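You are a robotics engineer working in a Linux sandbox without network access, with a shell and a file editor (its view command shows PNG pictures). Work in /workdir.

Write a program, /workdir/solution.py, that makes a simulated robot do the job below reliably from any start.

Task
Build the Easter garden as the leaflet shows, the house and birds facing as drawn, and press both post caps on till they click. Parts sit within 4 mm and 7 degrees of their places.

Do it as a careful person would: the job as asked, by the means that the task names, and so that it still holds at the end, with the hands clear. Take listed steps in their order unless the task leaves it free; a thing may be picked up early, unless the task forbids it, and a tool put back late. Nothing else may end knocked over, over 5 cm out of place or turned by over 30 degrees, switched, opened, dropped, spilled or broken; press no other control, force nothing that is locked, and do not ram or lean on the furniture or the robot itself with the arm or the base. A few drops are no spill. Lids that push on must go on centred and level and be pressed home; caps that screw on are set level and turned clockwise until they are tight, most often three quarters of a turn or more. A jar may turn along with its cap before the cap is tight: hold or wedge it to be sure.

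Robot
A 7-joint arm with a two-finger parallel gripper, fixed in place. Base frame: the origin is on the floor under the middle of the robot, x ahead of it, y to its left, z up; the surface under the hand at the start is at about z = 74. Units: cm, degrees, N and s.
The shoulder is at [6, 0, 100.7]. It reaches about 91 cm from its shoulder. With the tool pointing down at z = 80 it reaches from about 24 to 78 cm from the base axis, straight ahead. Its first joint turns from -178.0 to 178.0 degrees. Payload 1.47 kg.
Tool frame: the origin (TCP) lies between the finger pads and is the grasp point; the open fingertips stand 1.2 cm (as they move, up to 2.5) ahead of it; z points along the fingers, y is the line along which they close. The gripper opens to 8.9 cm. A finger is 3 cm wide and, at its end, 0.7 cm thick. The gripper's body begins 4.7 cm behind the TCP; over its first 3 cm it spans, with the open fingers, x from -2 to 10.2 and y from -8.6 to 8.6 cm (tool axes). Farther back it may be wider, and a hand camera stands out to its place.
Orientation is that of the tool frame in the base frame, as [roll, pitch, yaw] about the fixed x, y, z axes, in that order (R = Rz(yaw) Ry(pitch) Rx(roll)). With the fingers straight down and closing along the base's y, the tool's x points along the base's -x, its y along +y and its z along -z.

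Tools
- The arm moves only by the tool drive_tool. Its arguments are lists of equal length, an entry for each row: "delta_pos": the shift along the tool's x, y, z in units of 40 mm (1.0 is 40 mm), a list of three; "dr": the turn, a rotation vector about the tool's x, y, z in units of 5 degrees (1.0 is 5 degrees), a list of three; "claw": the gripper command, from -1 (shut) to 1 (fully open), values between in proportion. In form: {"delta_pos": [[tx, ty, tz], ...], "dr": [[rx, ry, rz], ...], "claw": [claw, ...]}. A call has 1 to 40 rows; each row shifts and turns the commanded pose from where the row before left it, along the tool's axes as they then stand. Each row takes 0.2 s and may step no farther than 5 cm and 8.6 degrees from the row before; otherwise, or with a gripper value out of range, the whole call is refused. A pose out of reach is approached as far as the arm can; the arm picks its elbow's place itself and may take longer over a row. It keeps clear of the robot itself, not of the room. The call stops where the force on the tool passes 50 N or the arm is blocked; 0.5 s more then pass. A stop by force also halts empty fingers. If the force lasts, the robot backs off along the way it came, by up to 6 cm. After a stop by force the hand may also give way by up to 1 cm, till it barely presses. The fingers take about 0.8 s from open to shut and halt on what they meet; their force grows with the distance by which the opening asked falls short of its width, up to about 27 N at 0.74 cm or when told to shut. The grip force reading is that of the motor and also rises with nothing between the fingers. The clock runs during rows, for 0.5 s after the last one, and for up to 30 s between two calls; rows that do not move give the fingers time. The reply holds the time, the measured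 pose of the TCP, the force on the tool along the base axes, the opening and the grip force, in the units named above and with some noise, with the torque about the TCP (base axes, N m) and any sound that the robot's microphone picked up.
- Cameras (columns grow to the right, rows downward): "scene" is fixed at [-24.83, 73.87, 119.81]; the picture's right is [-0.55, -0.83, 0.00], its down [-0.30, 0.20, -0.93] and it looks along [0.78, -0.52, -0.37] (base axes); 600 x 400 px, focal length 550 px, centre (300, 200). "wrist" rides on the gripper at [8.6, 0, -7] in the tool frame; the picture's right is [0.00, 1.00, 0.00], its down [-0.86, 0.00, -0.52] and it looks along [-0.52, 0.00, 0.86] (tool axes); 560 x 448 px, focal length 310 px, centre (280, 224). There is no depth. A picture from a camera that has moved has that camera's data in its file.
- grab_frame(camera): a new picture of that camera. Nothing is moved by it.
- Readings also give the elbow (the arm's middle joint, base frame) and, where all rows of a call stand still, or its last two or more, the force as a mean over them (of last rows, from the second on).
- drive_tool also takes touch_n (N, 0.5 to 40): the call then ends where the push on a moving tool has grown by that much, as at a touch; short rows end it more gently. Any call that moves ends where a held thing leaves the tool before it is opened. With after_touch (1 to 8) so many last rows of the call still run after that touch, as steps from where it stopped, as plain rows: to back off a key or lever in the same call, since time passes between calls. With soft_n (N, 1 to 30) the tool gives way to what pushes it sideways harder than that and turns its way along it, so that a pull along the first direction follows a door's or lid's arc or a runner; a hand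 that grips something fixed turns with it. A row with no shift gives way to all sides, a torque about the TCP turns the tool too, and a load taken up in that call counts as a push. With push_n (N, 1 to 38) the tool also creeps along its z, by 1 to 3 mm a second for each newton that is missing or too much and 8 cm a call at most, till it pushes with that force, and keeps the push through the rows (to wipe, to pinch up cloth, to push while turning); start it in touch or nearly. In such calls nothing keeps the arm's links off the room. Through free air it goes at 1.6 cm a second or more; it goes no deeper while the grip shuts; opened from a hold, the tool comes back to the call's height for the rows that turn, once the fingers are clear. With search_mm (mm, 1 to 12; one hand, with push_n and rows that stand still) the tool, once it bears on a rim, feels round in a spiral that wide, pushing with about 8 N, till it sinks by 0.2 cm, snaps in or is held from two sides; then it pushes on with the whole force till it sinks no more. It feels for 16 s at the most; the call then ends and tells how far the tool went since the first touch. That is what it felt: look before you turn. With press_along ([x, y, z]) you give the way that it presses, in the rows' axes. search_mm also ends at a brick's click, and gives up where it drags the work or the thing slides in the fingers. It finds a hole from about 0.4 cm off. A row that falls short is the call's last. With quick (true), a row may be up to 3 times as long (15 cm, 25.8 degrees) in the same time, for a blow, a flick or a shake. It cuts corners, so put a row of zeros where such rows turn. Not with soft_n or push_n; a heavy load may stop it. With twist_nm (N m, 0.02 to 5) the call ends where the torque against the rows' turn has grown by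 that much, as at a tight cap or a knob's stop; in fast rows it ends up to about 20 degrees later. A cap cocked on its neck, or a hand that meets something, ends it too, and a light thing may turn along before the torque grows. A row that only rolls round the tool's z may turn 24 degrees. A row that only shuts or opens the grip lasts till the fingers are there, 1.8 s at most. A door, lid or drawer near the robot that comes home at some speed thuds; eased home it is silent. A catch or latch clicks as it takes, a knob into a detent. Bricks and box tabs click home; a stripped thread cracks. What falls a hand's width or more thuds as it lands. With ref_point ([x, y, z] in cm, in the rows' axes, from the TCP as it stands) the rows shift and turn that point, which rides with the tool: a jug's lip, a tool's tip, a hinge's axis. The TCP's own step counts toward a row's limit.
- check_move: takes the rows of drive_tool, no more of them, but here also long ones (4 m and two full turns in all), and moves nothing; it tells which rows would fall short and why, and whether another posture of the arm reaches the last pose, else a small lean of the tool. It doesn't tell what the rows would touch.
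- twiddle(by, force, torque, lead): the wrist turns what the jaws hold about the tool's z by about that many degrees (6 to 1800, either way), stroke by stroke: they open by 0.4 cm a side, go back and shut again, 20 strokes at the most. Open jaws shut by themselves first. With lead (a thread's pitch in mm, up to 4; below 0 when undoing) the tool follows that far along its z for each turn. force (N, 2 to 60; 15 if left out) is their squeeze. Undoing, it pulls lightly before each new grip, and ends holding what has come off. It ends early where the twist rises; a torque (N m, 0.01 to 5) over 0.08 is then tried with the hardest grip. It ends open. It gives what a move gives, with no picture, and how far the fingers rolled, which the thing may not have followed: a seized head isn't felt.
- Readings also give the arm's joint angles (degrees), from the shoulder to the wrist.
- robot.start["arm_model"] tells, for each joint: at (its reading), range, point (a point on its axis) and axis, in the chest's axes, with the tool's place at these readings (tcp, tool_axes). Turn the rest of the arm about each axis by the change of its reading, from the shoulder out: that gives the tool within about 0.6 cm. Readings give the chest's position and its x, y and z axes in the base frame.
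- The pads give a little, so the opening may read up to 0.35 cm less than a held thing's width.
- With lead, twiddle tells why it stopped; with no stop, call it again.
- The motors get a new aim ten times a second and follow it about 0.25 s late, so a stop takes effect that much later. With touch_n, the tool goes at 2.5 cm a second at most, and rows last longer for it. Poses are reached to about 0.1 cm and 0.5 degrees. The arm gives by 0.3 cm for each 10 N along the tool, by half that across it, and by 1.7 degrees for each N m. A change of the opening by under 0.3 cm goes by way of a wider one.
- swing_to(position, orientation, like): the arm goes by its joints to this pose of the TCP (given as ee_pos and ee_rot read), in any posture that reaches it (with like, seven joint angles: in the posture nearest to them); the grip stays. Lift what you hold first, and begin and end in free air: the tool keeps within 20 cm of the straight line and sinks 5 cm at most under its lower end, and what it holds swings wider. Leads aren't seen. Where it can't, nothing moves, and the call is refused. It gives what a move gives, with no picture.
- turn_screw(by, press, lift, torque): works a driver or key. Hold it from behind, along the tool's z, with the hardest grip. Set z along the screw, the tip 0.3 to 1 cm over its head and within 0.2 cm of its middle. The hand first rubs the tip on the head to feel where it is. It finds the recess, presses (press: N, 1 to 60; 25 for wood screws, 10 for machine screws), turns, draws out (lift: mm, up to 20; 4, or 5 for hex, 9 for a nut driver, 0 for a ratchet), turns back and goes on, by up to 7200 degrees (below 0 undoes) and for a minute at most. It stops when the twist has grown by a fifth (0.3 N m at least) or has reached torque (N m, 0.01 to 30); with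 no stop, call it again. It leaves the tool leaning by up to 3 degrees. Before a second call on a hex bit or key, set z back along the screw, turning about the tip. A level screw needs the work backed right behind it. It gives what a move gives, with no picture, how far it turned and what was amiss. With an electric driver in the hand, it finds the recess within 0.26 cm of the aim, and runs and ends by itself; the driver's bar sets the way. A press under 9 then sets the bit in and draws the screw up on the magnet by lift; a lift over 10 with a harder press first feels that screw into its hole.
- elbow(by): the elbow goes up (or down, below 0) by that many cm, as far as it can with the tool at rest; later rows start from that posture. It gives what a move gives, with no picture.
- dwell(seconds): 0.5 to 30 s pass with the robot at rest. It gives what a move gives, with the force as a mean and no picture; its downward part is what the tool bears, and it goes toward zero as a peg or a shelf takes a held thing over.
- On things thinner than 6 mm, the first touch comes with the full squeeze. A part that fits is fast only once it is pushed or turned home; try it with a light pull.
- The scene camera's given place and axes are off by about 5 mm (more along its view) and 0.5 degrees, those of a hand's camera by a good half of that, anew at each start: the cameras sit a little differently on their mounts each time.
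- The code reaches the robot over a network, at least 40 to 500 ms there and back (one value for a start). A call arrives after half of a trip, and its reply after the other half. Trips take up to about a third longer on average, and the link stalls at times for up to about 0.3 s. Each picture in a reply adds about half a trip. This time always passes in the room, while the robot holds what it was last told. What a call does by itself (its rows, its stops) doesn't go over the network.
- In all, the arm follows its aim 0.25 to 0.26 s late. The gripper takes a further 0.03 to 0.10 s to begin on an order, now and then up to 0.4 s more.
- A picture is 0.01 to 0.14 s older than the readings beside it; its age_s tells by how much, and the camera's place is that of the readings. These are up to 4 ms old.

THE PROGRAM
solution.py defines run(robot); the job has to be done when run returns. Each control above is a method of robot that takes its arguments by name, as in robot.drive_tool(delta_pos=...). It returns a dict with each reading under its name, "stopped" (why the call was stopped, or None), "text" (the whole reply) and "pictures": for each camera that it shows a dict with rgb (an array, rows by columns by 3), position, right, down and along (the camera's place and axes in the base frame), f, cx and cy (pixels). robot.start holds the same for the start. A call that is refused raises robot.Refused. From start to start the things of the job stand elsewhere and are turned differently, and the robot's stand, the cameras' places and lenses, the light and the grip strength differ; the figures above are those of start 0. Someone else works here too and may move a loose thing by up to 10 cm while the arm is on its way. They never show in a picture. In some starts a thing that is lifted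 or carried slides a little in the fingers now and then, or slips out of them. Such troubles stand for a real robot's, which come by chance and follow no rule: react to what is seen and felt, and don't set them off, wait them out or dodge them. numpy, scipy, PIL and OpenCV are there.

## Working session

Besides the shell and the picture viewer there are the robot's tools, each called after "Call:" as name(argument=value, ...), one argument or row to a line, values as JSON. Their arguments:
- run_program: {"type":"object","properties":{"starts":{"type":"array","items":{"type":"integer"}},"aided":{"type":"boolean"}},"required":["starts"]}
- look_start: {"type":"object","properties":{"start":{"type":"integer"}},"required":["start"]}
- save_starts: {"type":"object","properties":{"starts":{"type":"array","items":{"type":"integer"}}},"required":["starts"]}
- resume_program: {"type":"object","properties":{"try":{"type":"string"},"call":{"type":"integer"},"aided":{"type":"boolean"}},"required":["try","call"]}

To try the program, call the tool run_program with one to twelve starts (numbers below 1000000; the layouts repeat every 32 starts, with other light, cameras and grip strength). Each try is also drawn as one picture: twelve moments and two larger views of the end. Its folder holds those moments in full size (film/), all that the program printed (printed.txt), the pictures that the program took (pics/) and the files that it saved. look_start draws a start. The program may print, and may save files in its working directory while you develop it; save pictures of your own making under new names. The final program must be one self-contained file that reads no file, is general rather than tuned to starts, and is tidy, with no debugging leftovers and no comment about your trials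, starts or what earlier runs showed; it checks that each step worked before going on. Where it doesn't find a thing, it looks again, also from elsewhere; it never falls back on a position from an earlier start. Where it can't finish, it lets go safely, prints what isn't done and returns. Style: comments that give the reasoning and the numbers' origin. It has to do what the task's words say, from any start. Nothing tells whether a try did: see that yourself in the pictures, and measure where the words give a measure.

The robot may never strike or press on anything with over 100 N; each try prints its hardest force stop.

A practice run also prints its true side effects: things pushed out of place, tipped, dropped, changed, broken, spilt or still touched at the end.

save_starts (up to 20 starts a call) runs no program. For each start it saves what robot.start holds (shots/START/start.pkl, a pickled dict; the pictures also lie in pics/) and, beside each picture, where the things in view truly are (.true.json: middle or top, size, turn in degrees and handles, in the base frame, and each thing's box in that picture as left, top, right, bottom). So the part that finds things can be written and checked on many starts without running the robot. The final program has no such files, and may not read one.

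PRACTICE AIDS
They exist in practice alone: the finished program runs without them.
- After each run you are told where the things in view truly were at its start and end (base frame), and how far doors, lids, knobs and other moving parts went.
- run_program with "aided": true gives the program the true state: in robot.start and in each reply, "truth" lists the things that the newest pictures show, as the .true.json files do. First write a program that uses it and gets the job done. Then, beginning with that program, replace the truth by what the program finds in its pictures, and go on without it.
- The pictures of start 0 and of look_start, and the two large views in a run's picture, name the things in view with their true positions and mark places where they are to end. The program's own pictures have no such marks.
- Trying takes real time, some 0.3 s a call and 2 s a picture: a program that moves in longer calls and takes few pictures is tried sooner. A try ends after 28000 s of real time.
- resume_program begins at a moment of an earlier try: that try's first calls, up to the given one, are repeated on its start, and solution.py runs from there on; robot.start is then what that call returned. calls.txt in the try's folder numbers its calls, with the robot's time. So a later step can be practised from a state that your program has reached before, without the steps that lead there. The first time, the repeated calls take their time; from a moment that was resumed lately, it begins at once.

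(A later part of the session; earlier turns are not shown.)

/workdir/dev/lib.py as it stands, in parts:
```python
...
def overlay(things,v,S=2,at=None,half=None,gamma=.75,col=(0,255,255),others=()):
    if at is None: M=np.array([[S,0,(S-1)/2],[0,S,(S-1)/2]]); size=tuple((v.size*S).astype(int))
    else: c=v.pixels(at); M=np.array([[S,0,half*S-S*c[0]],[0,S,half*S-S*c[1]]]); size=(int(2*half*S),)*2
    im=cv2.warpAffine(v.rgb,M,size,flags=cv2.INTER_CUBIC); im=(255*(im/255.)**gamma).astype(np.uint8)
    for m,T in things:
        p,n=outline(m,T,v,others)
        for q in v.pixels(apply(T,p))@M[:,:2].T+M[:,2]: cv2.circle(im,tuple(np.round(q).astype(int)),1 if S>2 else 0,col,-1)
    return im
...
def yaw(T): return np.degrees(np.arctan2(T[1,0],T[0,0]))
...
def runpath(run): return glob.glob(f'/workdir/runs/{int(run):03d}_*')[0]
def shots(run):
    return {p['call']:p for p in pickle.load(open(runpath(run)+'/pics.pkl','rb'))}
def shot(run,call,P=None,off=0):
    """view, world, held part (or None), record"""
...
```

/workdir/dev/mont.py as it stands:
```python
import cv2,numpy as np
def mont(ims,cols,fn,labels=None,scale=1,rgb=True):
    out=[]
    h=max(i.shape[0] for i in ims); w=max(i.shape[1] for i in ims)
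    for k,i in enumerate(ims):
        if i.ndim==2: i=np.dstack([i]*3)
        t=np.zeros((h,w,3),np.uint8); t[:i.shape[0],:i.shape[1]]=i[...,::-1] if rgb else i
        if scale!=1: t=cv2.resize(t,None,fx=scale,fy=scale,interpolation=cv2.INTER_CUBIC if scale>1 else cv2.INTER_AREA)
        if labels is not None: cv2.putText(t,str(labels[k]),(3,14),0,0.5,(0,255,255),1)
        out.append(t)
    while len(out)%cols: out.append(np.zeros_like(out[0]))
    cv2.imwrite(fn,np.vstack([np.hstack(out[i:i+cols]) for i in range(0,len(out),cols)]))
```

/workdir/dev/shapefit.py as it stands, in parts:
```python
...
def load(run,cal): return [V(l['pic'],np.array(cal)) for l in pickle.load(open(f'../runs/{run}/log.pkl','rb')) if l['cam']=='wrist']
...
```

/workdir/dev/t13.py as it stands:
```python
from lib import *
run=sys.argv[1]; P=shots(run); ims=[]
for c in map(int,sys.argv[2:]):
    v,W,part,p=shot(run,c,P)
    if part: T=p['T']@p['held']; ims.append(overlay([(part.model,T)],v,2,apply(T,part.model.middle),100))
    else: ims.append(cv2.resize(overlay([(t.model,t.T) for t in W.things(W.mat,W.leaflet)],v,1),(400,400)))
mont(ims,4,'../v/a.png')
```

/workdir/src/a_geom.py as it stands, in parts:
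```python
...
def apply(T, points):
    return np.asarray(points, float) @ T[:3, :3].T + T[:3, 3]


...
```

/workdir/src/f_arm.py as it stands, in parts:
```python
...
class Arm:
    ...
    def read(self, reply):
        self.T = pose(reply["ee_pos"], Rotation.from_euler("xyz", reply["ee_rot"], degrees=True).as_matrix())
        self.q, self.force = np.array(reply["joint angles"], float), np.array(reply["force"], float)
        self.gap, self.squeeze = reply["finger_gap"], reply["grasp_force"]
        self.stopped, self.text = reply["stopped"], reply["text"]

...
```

```bash
cd /workdir/dev; python3 - <<'E'
p='lib.py'; s=open(p).read()
s=s.replace("""    return {p['call']:p for p in pickle.load(open(runpath(run)+'/pics.pkl','rb'))}
""","""    L=pickle.load(open(runpath(run)+'/pics.pkl','rb')); F=sorted((f for f in glob.glob(runpath(run)+'/pics/*.png') if '/000_' not in f),key=lambda f:int(os.path.basename(f).split('_')[0]))
    J=[np.array(json.load(open(f[:-3]+'json'))['position']) for f in F]
    for p in L: p['file']=F[int(np.argmin([np.abs(j-p['pic']['position']).sum() for j in J]))]
    return {p['call']:p for p in L}
""").replace("""f=f"{runpath(run)}/pics/{call-off:03d}_{p['cam']}.png\"""","f=p['file']")
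open(p,'w').write(s)
E
python3 t13.py 11 37 114 272 388 531 534 624 807 886 956 750 452 || python3 -c "
from lib import *
print(sorted(shots(11))[:40])"
```

```text
[1, 3, 6, 8, 10, 12, 14, 16, 18, 20, 22, 26, 34, 37, 45, 48, 50, 52, 54, 56, 60, 67, 70, 72, 75, 83, 87, 95, 98, 106, 111, 119, 122, 129, 133, 135, 138, 146, 149, 157]Traceback (most recent call last):
  File "/workdir/dev/t13.py", line 4, in <module>
    v,W,part,p=shot(run,c,P)
               ~~~~^^^^^^^^^
  File "/workdir/dev/lib.py", line 82, in shot
    p=(P or shots(run))[call]; f=p['file']
      ~~~~~~~~~~~~~~~~~^^^^^^
KeyError: 114
```

```bash
cd /workdir/dev; python3 t13.py 11 37 122 272 388 531 534 624 807 886 956 750 452 && echo ok
```

```text
ok
```

View /workdir/v/a.png

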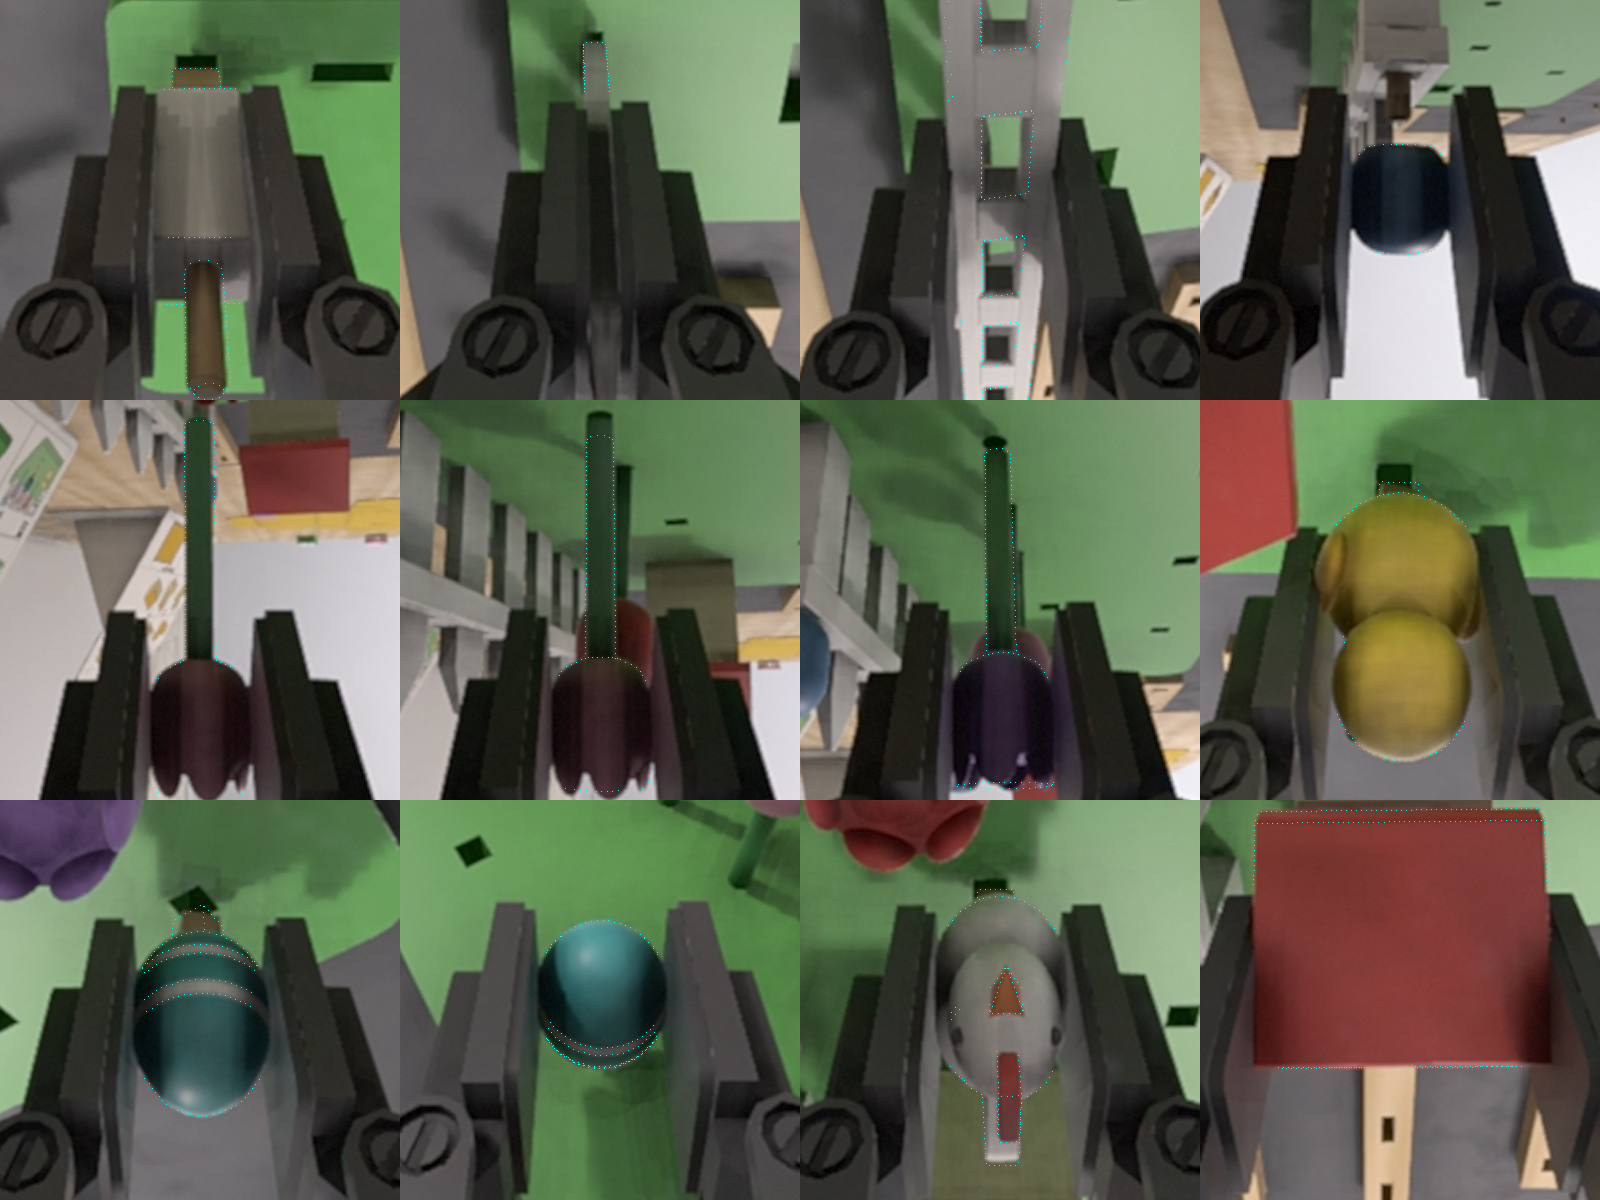

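```bash
cd /workdir/dev; cat > t14.py <<'E'
from lib import *
P=shots(11); print([c for c in P if 757<c<815 or 863<c<890])
for c in P:
    if 757<c<816 or 863<c<890:
        v,W,part,p=shot(11,c,P)
        for t in p['truth'] or []:
            if t['name'] in('peg chick','garden egg') and abs(t['centre'][0]-30)>1: print(c,t['name'],t['centre'],t['yaw'],t['tilt'], 'held yaw %.0f'%yaw(p['T']@p['held']) if part else '')
ims=[]
for cs,k in (((761,763,765),12),((790,792,794),12),((867,869,871),14)):
    cs=[c for c in P if cs[0]-2<=c<=cs[-1]]; nxt=min(c for c in P if c>cs[-1]); t=shot(11,nxt,P)[1].parts[k]; print(t.name,yaw(t.T))
    for c in cs+[nxt]: ims.append(overlay([(t.model,t.T)],shot(11,c,P)[0],3.5,apply(t.T,t.model.middle),56))
mont(ims,4,'../v/a.png')
E
python3 t14.py
```

```text
[761, 763, 765, 770, 778, 780, 790, 792, 794, 797, 804, 807, 867, 869, 871, 875, 883, 886]
chick 37.26891210687237
chick 98.51272459813082
egg -163.78636937608752
```

View /workdir/v/a.png

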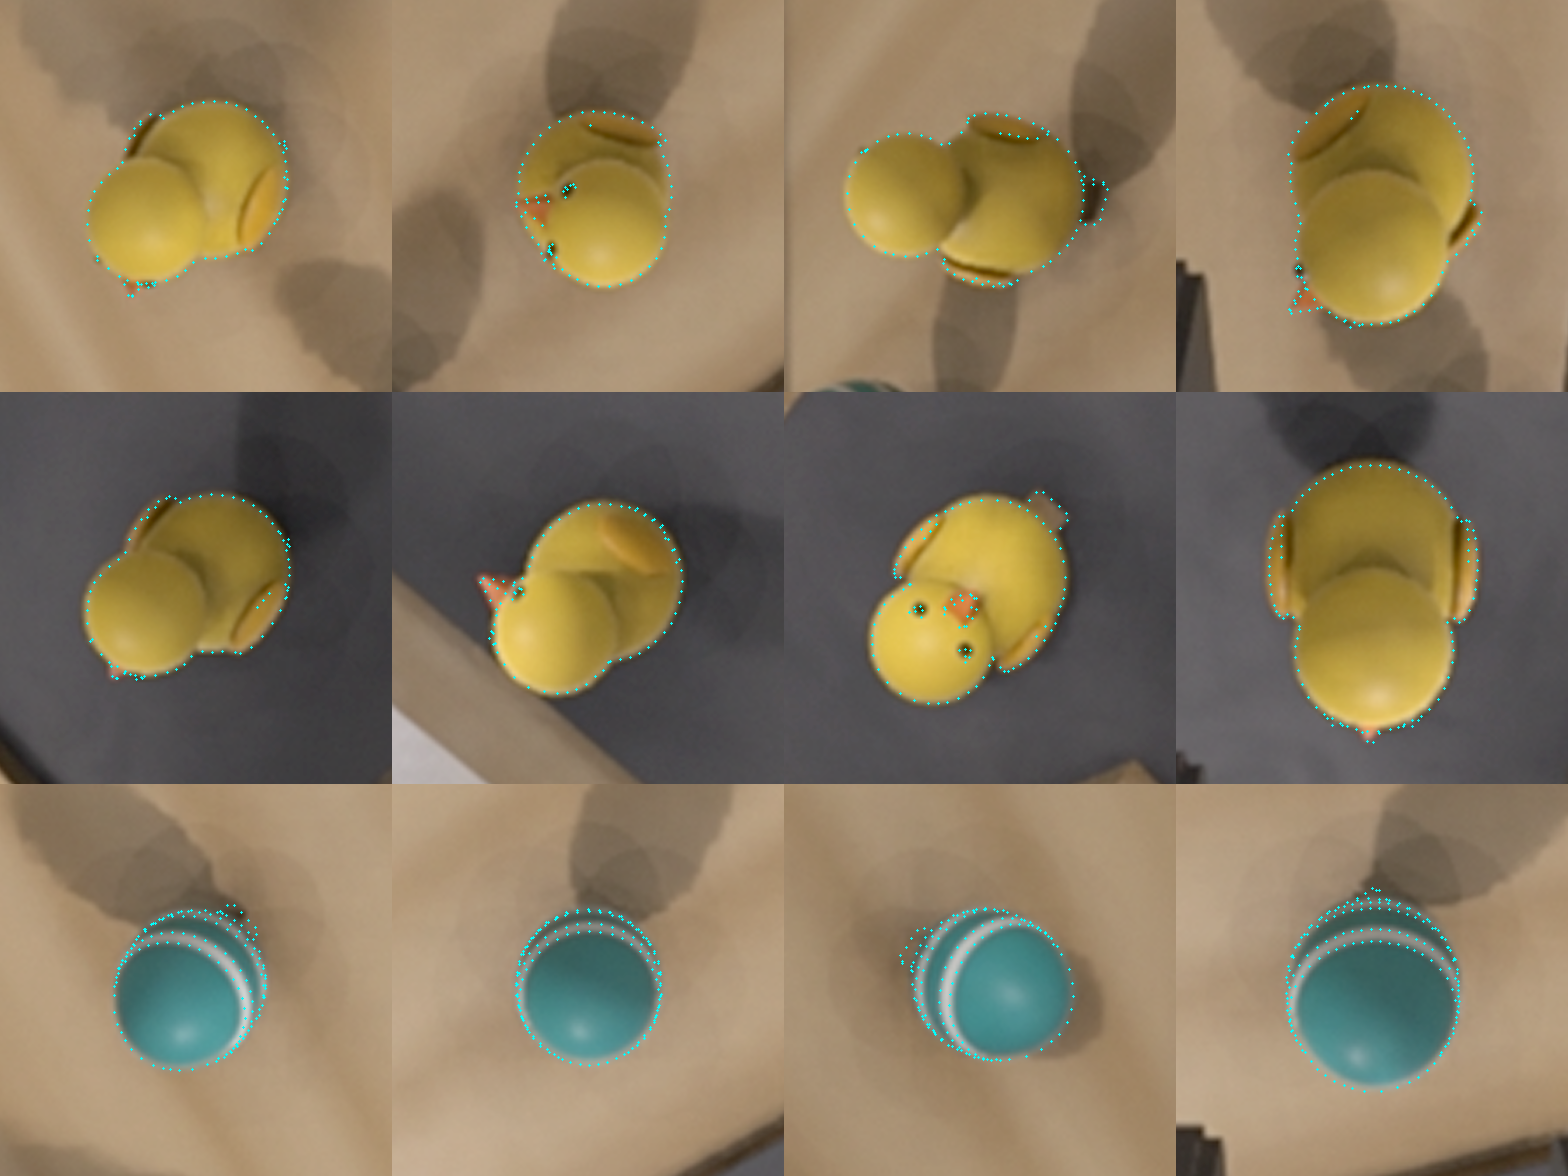

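```bash
cd /workdir/dev; python3 - <<'E'
from lib import *
P=shots(11)
for c in (761,765,790,797,804,807,867,883,886): print(c,[(t['name'][-6:],t['centre'],t['yaw'],t['tilt']) for t in P[c]['truth'] or [] if 'picket' not in t['name'] and 'post' not in t['name']][:9])
E
```

```text
761 [('e rail', [50.8, -12.2, 80.6], -88.0, 0), (' house', [45.2, -3.1, 78.9], -89.0, 0), ('e roof', [45.2, -3.2, 82.6], 91.0, 0), (' tulip', [46.6, -17.1, 79.0], -78.0, 0), (' tulip', [46.7, -20.5, 79.0], 2.0, 3), (' tulip', [46.8, -23.6, 79.0], 27.0, 3), ('en hen', [45.4, -11.7, 78.6], -89.0, 0), (' chick', [30.0, -50.2, 77.3], 20.0, 0)]
765 [('e rail', [50.8, -12.2, 80.6], -88.0, 0), (' house', [45.2, -3.1, 78.9], -89.0, 0), ('e roof', [45.2, -3.2, 82.6], 91.0, 0), (' tulip', [46.6, -17.1, 79.0], -78.0, 0), (' tulip', [46.7, -20.5, 79.0], 2.0, 3), (' tulip', [46.8, -23.6, 79.0], 27.0, 3), ('en hen', [45.4, -11.7, 78.6], -89.0, 0), (' chick', [30.0, -50.2, 77.3], 20.0, 0)]
790 [('e rail', [50.8, -12.2, 80.6], -88.0, 0), (' house', [45.2, -3.1, 78.9], -89.0, 0), ('e roof', [45.2, -3.2, 82.6], 91.0, 0), (' tulip', [46.6, -17.1, 79.0], -78.0, 0), (' tulip', [46.7, -20.5, 79.0], 2.0, 3), (' tulip', [46.8, -23.6, 79.0], 27.0, 3), ('en hen', [45.4, -11.7, 78.6], -89.0, 0), (' chick', [30.0, -50.2, 77.3], 20.0, 0)]
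797 [('e rail', [50.8, -12.2, 80.6], -88.0, 0), (' house', [45.2, -3.1, 78.9], -89.0, 0), ('e roof', [45.2, -3.2, 82.6], 91.0, 0), (' tulip', [46.6, -17.1, 79.0], -78.0, 0), (' tulip', [46.7, -20.5, 79.0], 2.0, 3), (' tulip', [46.8, -23.6, 79.0], 27.0, 3), ('en hen', [45.4, -11.7, 78.6], -89.0, 0), (' chick', [30.0, -50.2, 77.3], 20.0, 0)]
804 [('e rail', [50.8, -12.2, 80.6], -88.0, 0), (' house', [45.2, -3.1, 78.9], -89.0, 0), ('e roof', [45.2, -3.2, 82.6], 91.0, 0), (' tulip', [46.6, -17.1, 79.0], -78.0, 0), (' tulip', [46.7, -20.5, 79.0], 2.0, 3), (' tulip', [46.8, -23.6, 79.0], 27.0, 3), ('en hen', [45.4, -11.7, 78.6], -89.0, 0), (' chick', [30.0, -50.2, 77.3], 20.0, 0)]
807 [('e rail', [50.8, -12.2, 80.6], -88.0, 0), (' house', [45.2, -3.1, 78.9], -89.0, 0), ('e roof', [45.2, -3.2, 82.6], 91.0, 0), (' tulip', [46.6, -17.1, 79.0], -78.0, 0), (' tulip', [46.7, -20.5, 79.0], 2.0, 3), (' tulip', [46.8, -23.6, 79.0], 27.0, 3), ('en hen', [45.4, -11.7, 78.6], -89.0, 0), (' chick', [30.0, -50.2, 77.3], 20.0, 0)]
867 [('e rail', [50.8, -12.2, 80.6], -88.0, 0), (' house', [45.1, -3.2, 78.9], -89.0, 0), ('e roof', [45.1, -3.2, 82.6], 91.0, 0), (' tulip', [46.6, -17.1, 79.0], -77.0, 0), (' tulip', [46.6, -20.4, 79.0], 2.0, 0), (' tulip', [46.7, -23.7, 79.0], 27.0, 0), ('en hen', [45.4, -11.7, 78.6], -89.0, 0), (' chick', [30.0, -50.2, 77.3], 20.0, 0)]
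883 [('e rail', [50.8, -12.2, 80.6], -88.0, 0), (' house', [45.1, -3.2, 78.9], -89.0, 0), ('e roof', [45.1, -3.2, 82.6], 91.0, 0), (' tulip', [46.6, -17.1, 79.0], -77.0, 0), (' tulip', [46.6, -20.4, 79.0], 2.0, 0), (' tulip', [46.7, -23.7, 79.0], 27.0, 0), ('en hen', [45.4, -11.7, 78.6], -89.0, 0), (' chick', [30.0, -50.2, 77.3], 20.0, 0)]
886 [('e rail', [50.8, -12.2, 80.6], -88.0, 0), (' house', [45.1, -3.2, 78.9], -89.0, 0), ('e roof', [45.1, -3.2, 82.6], 91.0, 0), (' tulip', [46.6, -17.1, 79.0], -77.0, 0), (' tulip', [46.6, -20.4, 79.0], 2.0, 0), (' tulip', [46.7, -23.7, 79.0], 27.0, 0), ('en hen', [45.4, -11.7, 78.6], -89.0, 0), (' chick', [30.0, -50.2, 77.3], 20.0, 0)]
```

```bash
cd /workdir; ls; ls dev src runs; wc -l src/*.py
```

```text
__pycache__
dev
pics
runs
shots
solution.py
src
start0
v
dev:
base0.py
build.sh
cal0.py
cfg.py
fing.py
hooks.py
lib.py
mk.sh
mont.py
sf1.py
sf2.py
sf3.py
shapefit.py
t1.py
t10.py
t11.py
t12.py
t13.py
t14.py
t2.py
t3.py
t4.py
t5.py
t6.py
t7.py
t8.py
t9.py
t_ins1.py
t_motion.py
t_survey.py
x_base.py

runs:
004_start1
005_start22
005_start4
006_start4
007_start22
008_start0
008_start10
008_start11
008_start2
008_start3
008_start5
008_start6
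008_start7
008_start8
008_start9
009_start10
010_start10
011_start10

src:
a_geom.py
b_kit.py
c_kin.py
d_vision.py
e_find.py
e_world.py
f_arm.py
g_plan.py
h_scout.py
i_fit.py
j_job.py
  147 src/a_geom.py
  180 src/b_kit.py
   72 src/c_kin.py
  166 src/d_vision.py
  280 src/e_find.py
  111 src/e_world.py
   68 src/f_arm.py
  256 src/g_plan.py
  191 src/h_scout.py
  190 src/i_fit.py
  204 src/j_job.py
 1865 total
```

```bash
cd /workdir; cat src/a_geom.py src/b_kit.py
```

```text
import functools
import itertools

import cv2
import numpy as np
from scipy.optimize import least_squares
from scipy.spatial import ConvexHull, cKDTree
from scipy.spatial.transform import Rotation

# ---------------------------------------------------------------------------------------------
# Poses (4 x 4 matrices, cm) and convex solids
# ---------------------------------------------------------------------------------------------

X_AXIS, Y_AXIS, UP = np.eye(3)


def unit(v):
    v = np.asarray(v, float)
    return v / np.maximum(np.linalg.norm(v, axis=-1, keepdims=True), 1e-12)


def turn(axis, degrees):
    return Rotation.from_rotvec(unit(axis) * np.radians(degrees)).as_matrix()


def turn_between(a, b):
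    """The shortest rotation that takes direction a to direction b."""
    axis = np.cross(a, b)
    if np.linalg.norm(axis) < 1e-9:
        axis = np.cross(a, [0.6, 0.48, 0.64])
    return turn(axis, angle(a, b))


def angle(a, b):
    return np.degrees(np.arccos(np.clip((unit(a) * unit(b)).sum(-1), -1, 1)))


def turn_size(Ra, Rb):
    return np.degrees(np.arccos(np.clip(((Ra * Rb).sum((-1, -2)) - 1) / 2, -1, 1)))


def all_around(count):
    """Directions spread evenly over the sphere."""
    z, a = 1 - (2 * np.arange(count) + 1) / count, np.arange(count) * np.pi * (3 - np.sqrt(5))
    return np.c_[np.sqrt(1 - z * z) * np.cos(a), np.sqrt(1 - z * z) * np.sin(a), z]


def pose(p=(0, 0, 0), R=None):
    T = np.eye(4)
    T[:3, 3] = p
    if R is not None:
        T[:3, :3] = R
    return T


def inv(T):
    return np.linalg.inv(T)


def apply(T, points):
    return np.asarray(points, float) @ T[:3, :3].T + T[:3, 3]


def shifted(T, by):
    return pose(T[:3, 3] + by, T[:3, :3])


def nudged(T, step, about):
    """T after the shift step[:3] and the turn step[3:] (radians) about a point."""
    R = Rotation.from_rotvec(step[3:]).as_matrix()
    return pose(about + step[:3] + R @ (T[:3, 3] - about), R @ T[:3, :3])


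def difference(T, T0, about):
    """The step that nudges T0 to T; `about` is a point in their own frame."""
    return np.r_[apply(T, about) - apply(T0, about),
                 Rotation.from_matrix(T[:3, :3] @ T0[:3, :3].T).as_rotvec()]


class Solid:
    """The convex hull of some points, in one paint. A mark is only paint and has no bulk."""

    def __init__(self, points, paint, mark=False):
        self.points = np.asarray(points, float)
        self.paint, self.mark = paint, mark
        hull = ConvexHull(self.points)
        self.triangles, self.normals = hull.simplices, hull.equations[:, :3]
        self.planes = np.unique(hull.equations.round(5), axis=0).astype(np.float32)
        self.middle = (self.points.min(0) + self.points.max(0)) / 2
        self.radius = np.linalg.norm(self.points - self.middle, axis=1).max()
        face, corner = np.nonzero(hull.neighbors > np.arange(len(hull.neighbors))[:, None])
        sides = np.stack([self.normals[face], self.normals[hull.neighbors[face, corner]]], 1)
        ends = np.stack([hull.simplices[face, (corner + k) % 3] for k in (1, 2)], 1)
        bend = angle(sides[:, 0], sides[:, 1])
        self.ends, self.sides, self.sharp = ends[bend > 0.5], sides[bend > 0.5], bend[bend > 0.5] > 50

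    def distance(self, points):
        """Signed distance; beyond an edge or corner it reads too small, which is the safe side."""
        return (points.astype(np.float32) @ self.planes[:, :3].T + self.planes[:, 3]).max(-1)

    def hit(self, origin, rays):
        """How far along each unit ray the solid begins (inf where it is missed)."""
        depth = np.full(len(rays), np.inf)
        to = self.middle - origin
        near = np.nonzero(to @ to - (rays @ to) ** 2 < self.radius ** 2)[0]
        if len(near):
            slope = rays[near].astype(np.float32) @ self.planes[:, :3].T
            slope[slope == 0] = 1e-9
            t = -(self.planes[:, :3] @ origin + self.planes[:, 3]).astype(np.float32) / slope
            enter = np.where(slope < 0, t, -np.inf).max(1)
            leave = np.where(slope > 0, t, np.inf).min(1)
            depth[near] = np.where((enter < leave) & (enter > 0), enter, np.inf)
        return depth


def box(xs, ys, zs):
    return np.array(list(itertools.product(xs, ys, zs)), float)


def block(wide, deep, z0, z1, x=0.0, y=0.0):
    return box((x - wide / 2, x + wide / 2), (y - deep / 2, y + deep / 2), (z0, z1))


def prism(outline_xz, y0, y1):
    return np.array([(x, y, z) for x, z in outline_xz for y in (y0, y1)], float)


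def lathe(profile, x=0.0, y=0.0, sides=20):
    """A turned shape from (radius, z) pairs; the corners stand out by as much as the flats fall short."""
    a = np.arange(sides) * 2 * np.pi / sides
    grow = 2 / (1 + np.cos(np.pi / sides))
    return np.array([(x + grow * r * np.cos(t), y + grow * r * np.sin(t), z)
                     for r, z in profile for t in (a if r > 1e-6 else a[:1])])


def ball(middle, radii, pitch=0.0, sides=20):
    a = np.linspace(0, np.pi, sides // 2 + 1)
    grow = 2 / (1 + np.cos(np.pi / sides))
    round_ = grow * lathe(zip(np.sin(a), np.cos(a)), sides=sides)
    return (round_ * radii) @ turn(Y_AXIS, pitch).T + middle


def cast(solids, origin, rays):
    """For each ray the distance to the first solid and that solid's index (-1 for none)."""
    depths = np.array([s.hit(origin, rays) for s in solids])
    depth = depths.min(0)
    return depth, np.where(np.isfinite(depth), depths.argmin(0), -1)


ROUND = 24  # so many turns stand for all those of a round part


class Model:
    """A rigid thing made of convex solids, in its own frame. It looks the same in `ways` turns about z."""

    def __init__(self, *solids, ways=1):
        self.round = ways == ROUND
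        self.symmetries = [pose(R=turn(UP, 360 * k / ways)) for k in range(ways)]
        self.solids = [Solid(*s) for s in solids]
        self.bulk = [s for s in self.solids if not s.mark]
        self.points = np.vstack([s.points for s in self.bulk])
        self.middle = (self.points.min(0) + self.points.max(0)) / 2
        self.radius = np.linalg.norm(self.points - self.middle, axis=1).max()
        self.paints = np.array([s.paint for s in self.solids] + [""])
        self.edges = np.concatenate([s.points[s.ends] for s in self.solids])
        self.sides = np.concatenate([s.sides for s in self.solids])
        self.sharp = np.concatenate([s.sharp for s in self.solids])
        volumes = [ConvexHull(s.points).volume for s in self.bulk]
        self.core = self.bulk[np.argmax(volumes)]
        self.balance = np.average([s.points.mean(0) for s in self.bulk], axis=0, weights=volumes)
        self.corners = self.points[np.unique((self.points @ all_around(60).T).argmax(0))]

    def distance(self, points):
        return np.min([s.distance(points) for s in self.bulk], axis=0)

    def settled(self, R):
        """The attitude into which it rolls from R on level ground: its weight sinks as long as it can."""
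        ups = all_around(6000)
        heights, up = ((self.balance - self.points) @ ups.T).max(0), R[2]
        for _ in range(60):
            up = ups[np.where(ups @ up > np.cos(np.radians(4)), heights, np.inf).argmin()]
        return turn_between(R @ (UP if up[2] > 0.995 else up), UP) @ R

    def aspects(self):
        """What shows from each of many sides: 80 surface points, their solids and the area they stand for."""
        sides, step = all_around(150), self.radius / 22
        grid = np.stack(np.meshgrid(*[np.arange(-22.0, 23) * step] * 2), -1).reshape(-1, 2)
        points, solids, areas = [], [], []
        for side in sides:
            origin = self.middle + 30 * self.radius * side
            rays = unit(self.middle + grid @ turn_between(UP, side)[:, :2].T - origin)
            depth, solid = cast(self.solids, origin, rays)
            hits = np.nonzero(solid >= 0)[0]
            some = hits[(np.arange(80) * 0.618 % 1 * len(hits)).astype(int)]
            points.append(origin + rays[some] * depth[some, None])
            solids.append(solid[some])
            areas.append(len(hits) * step ** 2)
        return sides, np.float32(points), np.array(solids), np.array(areas)

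    def skin(self):
        """Points all over the surface."""
        return np.vstack([self.points, self.aspects[1].reshape(-1, 3)[::23]])


# ---------------------------------------------------------------------------------------------
# The kit. Its sizes and paints were measured from camera pictures of the parts.
# The kit's frame lies on the mat under the middle of the rail: x runs along the fence to the
# right, y away from the robot. The plate's frame is the same, 15 cm farther back. A part's frame
# has its origin at the foot and z up.
# ---------------------------------------------------------------------------------------------

MAT_THICKNESS = 0.6
PLATE_AT = pose((0, 15, 0))
PLATE_TOP = 2.0
FENCE_Y = 5.6
POST_XS = (-12.0, 12.0)
PICKET_XS = (-8.5, -5.1, -1.7, 1.7, 5.1, 8.5)
TULIP_HOLES = {"red": (4.8, 1.2), "pink": (8.1, 1.2), "purple": (11.4, 1.2)}
HOUSE_HOLE, HEN_HOLE, EGG_HOLE = (-9.2, 0.2), (-0.8, 0.2), (9.6, -4.4)
CHICK_HOLES = ((-4.8, -4.8), (3.4, -4.6))
PEG = 1.1  # length of the pegs under the parts
SOCKET = 1.2  # depth of the holes, which pickets and stems go into fully


def opening(wide, deep, z, x=0.0, y=0.0):
    return block(wide, deep, z - 0.01, z + 0.003, x, y), "hole", True


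def plate_model():
    corner = 1.3
    outline = [(sx * (14 - corner + corner * np.cos(a)), sy * (7.5 - corner + corner * np.sin(a)), z)
               for a in np.radians([0, 30, 60, 90]) for sx in (1, -1) for sy in (1, -1) for z in (0, PLATE_TOP)]
    return Model((outline, "green"),
                 *[opening(1.02, 1.02, PLATE_TOP, x, FENCE_Y) for x in POST_XS],
                 *[opening(1.83, 0.53, PLATE_TOP, x, FENCE_Y) for x in PICKET_XS],
                 *[(lathe([(0.31, PLATE_TOP - 0.01), (0.31, PLATE_TOP + 0.003)], *at, 12), "hole", True)
                   for at in TULIP_HOLES.values()],
                 opening(2.43, 1.23, PLATE_TOP, *HOUSE_HOLE),
                 *[opening(0.83, 0.83, PLATE_TOP, *at) for at in (HEN_HOLE, EGG_HOLE, *CHICK_HOLES)])


def egg_model():
    def radius(z):  # two half ellipses that meet at the widest place
        return 1.3 * np.sqrt(np.clip(1 - ((z - 2.49) / np.where(z < 2.49, 1.655, 1.94)) ** 2, 0, 1))

    a = np.linspace(0, np.pi / 2, 6)
    z = np.r_[2.49 - 1.655 * np.cos(a[:-1]), 2.49 + 1.94 * np.sin(a)]
    return Model((block(0.78, 0.78, 0, PEG), "wood"), (lathe(zip(radius(z), z)), "teal"),
                 *[(lathe([(radius(h) + 0.015, h) for h in (mid - 0.13, mid + 0.13)]), "white", True)
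                   for mid in (2.23, 3.09)], ways=4)


def house_model():
    arch = [(0.89 * np.cos(a), 3.1 + 0.89 * np.sin(a)) for a in np.linspace(0, np.pi, 7)]
    return Model((block(2.4, 1.2, 0, PEG), "wood"), (block(4.8, 4.0, PEG, 5.69), "cream"),
                 (block(1.0, 1.0, 5.69, 6.76), "wood"),
                 (prism(arch + [(-0.89, PEG + 0.02), (0.89, PEG + 0.02)], -2.02, -1.99), "brown", True))


def beak(x0, x1, z):
    return np.vstack([box((x0,), (-0.23, 0.23), (z - 0.22, z + 0.22)), (x1, 0, z)]), "orange"


def tulip_model(paint):
    return Model((lathe([(0.3, 0), (0.3, 5)], sides=12), "stem"),
                 (lathe([(0.35, 4.83), (0.77, 5.03), (1.02, 5.5), (1.075, 6), (1.03, 6.6), (0.9, 7.25)]), paint),
                 ways=ROUND)


PLATE = plate_model()
POST = Model((block(1.0, 1.0, 0, PEG), "wood"), (block(1.6, 1.6, PEG, 4.7), "white"),
             (lathe([(0.29, 4.7), (0.29, 6.35), (0.2, 6.5)], sides=12), "wood"), ways=4)
PICKET = Model((prism([(-0.9, 0), (0.9, 0), (-0.9, 6.6), (0.9, 6.6), (-0.1, 7.8), (0.1, 7.8)], -0.25, 0.25), "white"),
               ways=2)
RAIL = Model((block(26, 1.7, 0, 0.8), "white"),
             *[opening(2.09, 0.83, z, x) for x in PICKET_XS for z in (0.8, 0.007)],
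             *[opening(0.78, 0.78, z, x) for x in POST_XS for z in (0.8, 0.007)], ways=2)
CAP = Model((lathe([(0.68, 0), (0.876, 0.2), (1, 0.45), (1.01, 1.15), (0.97, 1.45), (0.835, 1.72), (0.59, 1.92), (0, 2)]),
             "blue"), (lathe([(0.3, -0.003), (0.3, 0.01)], sides=12), "hole", True), ways=ROUND)
HOUSE = house_model()
ROOF = Model((prism([(-3.1, 0), (3.1, 0), (-3.1, 0.39), (3.1, 0.39), (0, 2.76)], -2.4, 2.4), "red"), opening(1.03, 1.03, 0.007), ways=2)
TULIPS = {paint: tulip_model(paint) for paint in TULIP_HOLES}
HEN = Model((block(0.78, 0.78, 0, PEG), "wood"), (lathe([(0.86, PEG), (1.01, 1.755)], sides=16), "orange"),
            (ball((0, 0, 2.75), (1.99, 1.3, 1.43)), "white"), (ball((1.21, 0, 4.41), (0.88, 0.88, 1.28), 0, 16), "white"),
            (box((0.755, 1.68), (-0.14, 0.14), (5.3, 6.1)), "red"), beak(1.97, 2.62, 4.82),
            (np.vstack([prism([(-1, 4.09), (-1.81, 2.87)], -0.34, 0.34),
                        prism([(-2.26, 4.42), (-2.14, 4.65)], -0.28, 0.28)]), "white"),
            *[(ball((1.62, y, 4.74), [0.13] * 3, 0, 6), "black", True) for y in (-0.65, 0.65)])
CHICK = Model((block(0.78, 0.78, 0, PEG), "wood"), (ball((0, 0, 2.28), (1.416, 1.416, 1.44)), "yellow"),
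              (ball((0.24, 0, 4.36), [1.04] * 3, 0, 16), "yellow"), beak(1.2, 1.83, 4.32),
              *[(ball((-0.08, y, 2.62), (0.81, 0.2, 0.66), 9.5, 10), "yellow") for y in (-1.29, 1.29)],
              *[(ball((0.99, y, 4.74), [0.15] * 3, 0, 6), "black", True) for y in (-0.47, 0.47)])
EGG = egg_model()

HOLDER_TOP = 1.3
RACKED_POSTS = [(x, 6.5) for x in (-21.5, -28)]
RACKED_PICKETS = [(x, y) for y in (14, 21) for x in (-20.5, -25.5, -30.5)]
RAIL_REST = 0.8
TULIP_STANDS = [(x, 21.5) for x in (20.5, 26, 31.5)]
PEG_STANDS = [(21, 14), (28, 14), (33.8, 14), (32, 5.5)]
HOUSE_STAND = (23.5, 5.5)
TABLE_FRONT = -10.3
MAT = Model((box((-39, 39), (-7, 26), (-MAT_THICKNESS, 0)), "mat"))
HOLDERS = Model(*[(block(wide, deep, 0, HOLDER_TOP, x, y), "wood") for x, y, wide, deep in (
                    (-24.75, 6.5, 10.1, 2.6), (-25.5, 14, 14, 2), (-25.5, 21, 14, 2), (26, 21.5, 14.2, 2),
                    (27.4, 14, 16.4, 2.6), (23.5, 5.5, 4.8, 3.6), (32, 5.5, 3.2, 2.6))],
                *[(block(1, 4.4, 0, RAIL_REST, x), "wood") for x in (-8.5, 8.5)],
                *[(lathe([(0.2, 0), (0.2, 0.6)], x, -1.5, 8), "wood") for x, _ in RACKED_POSTS],
                *[opening(0.82, 0.82, HOLDER_TOP, *at) for at in PEG_STANDS],
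                opening(2.42, 1.22, HOLDER_TOP, *HOUSE_STAND))
# The leaflet leans back on a foot 19 cm deep; the wedge takes in every lean from 58 to 70 degrees.
LEAFLET = Model(([(x, y, z) for x in (-21, 21) for y, z in ((0, 0), (0, 0.3), (10.5, 28.5), (16.5, 26), (19.1, 0))], "white"))


def fingertip(gap):
    """How far the fingertips stand ahead of the TCP: the fingers swing on 5.5 cm links."""
    return np.sqrt(5.5 ** 2 - (gap / 2 - 0.9) ** 2) - 2.99


def finger_blocks(gap):
    """The corners of each finger and of its knuckle in the tool's frame, as the wrist camera shows them."""
    outlines = ((1.5, [(0, 0), (0.72, 0), (1.3, 1.9), (1.5, 4.3), (0, 4.3)]),
                (1.8, [(0.1, 4.2), (2.0, 4.2), (3.7, 6.2), (4.2, 8.5), (0.1, 7.0)]))
    return [np.array([(x, side * (gap / 2 + out), fingertip(gap) - back) for out, back in outline for x in (-half, half)])
            for half, outline in outlines for side in (1, -1)]
```

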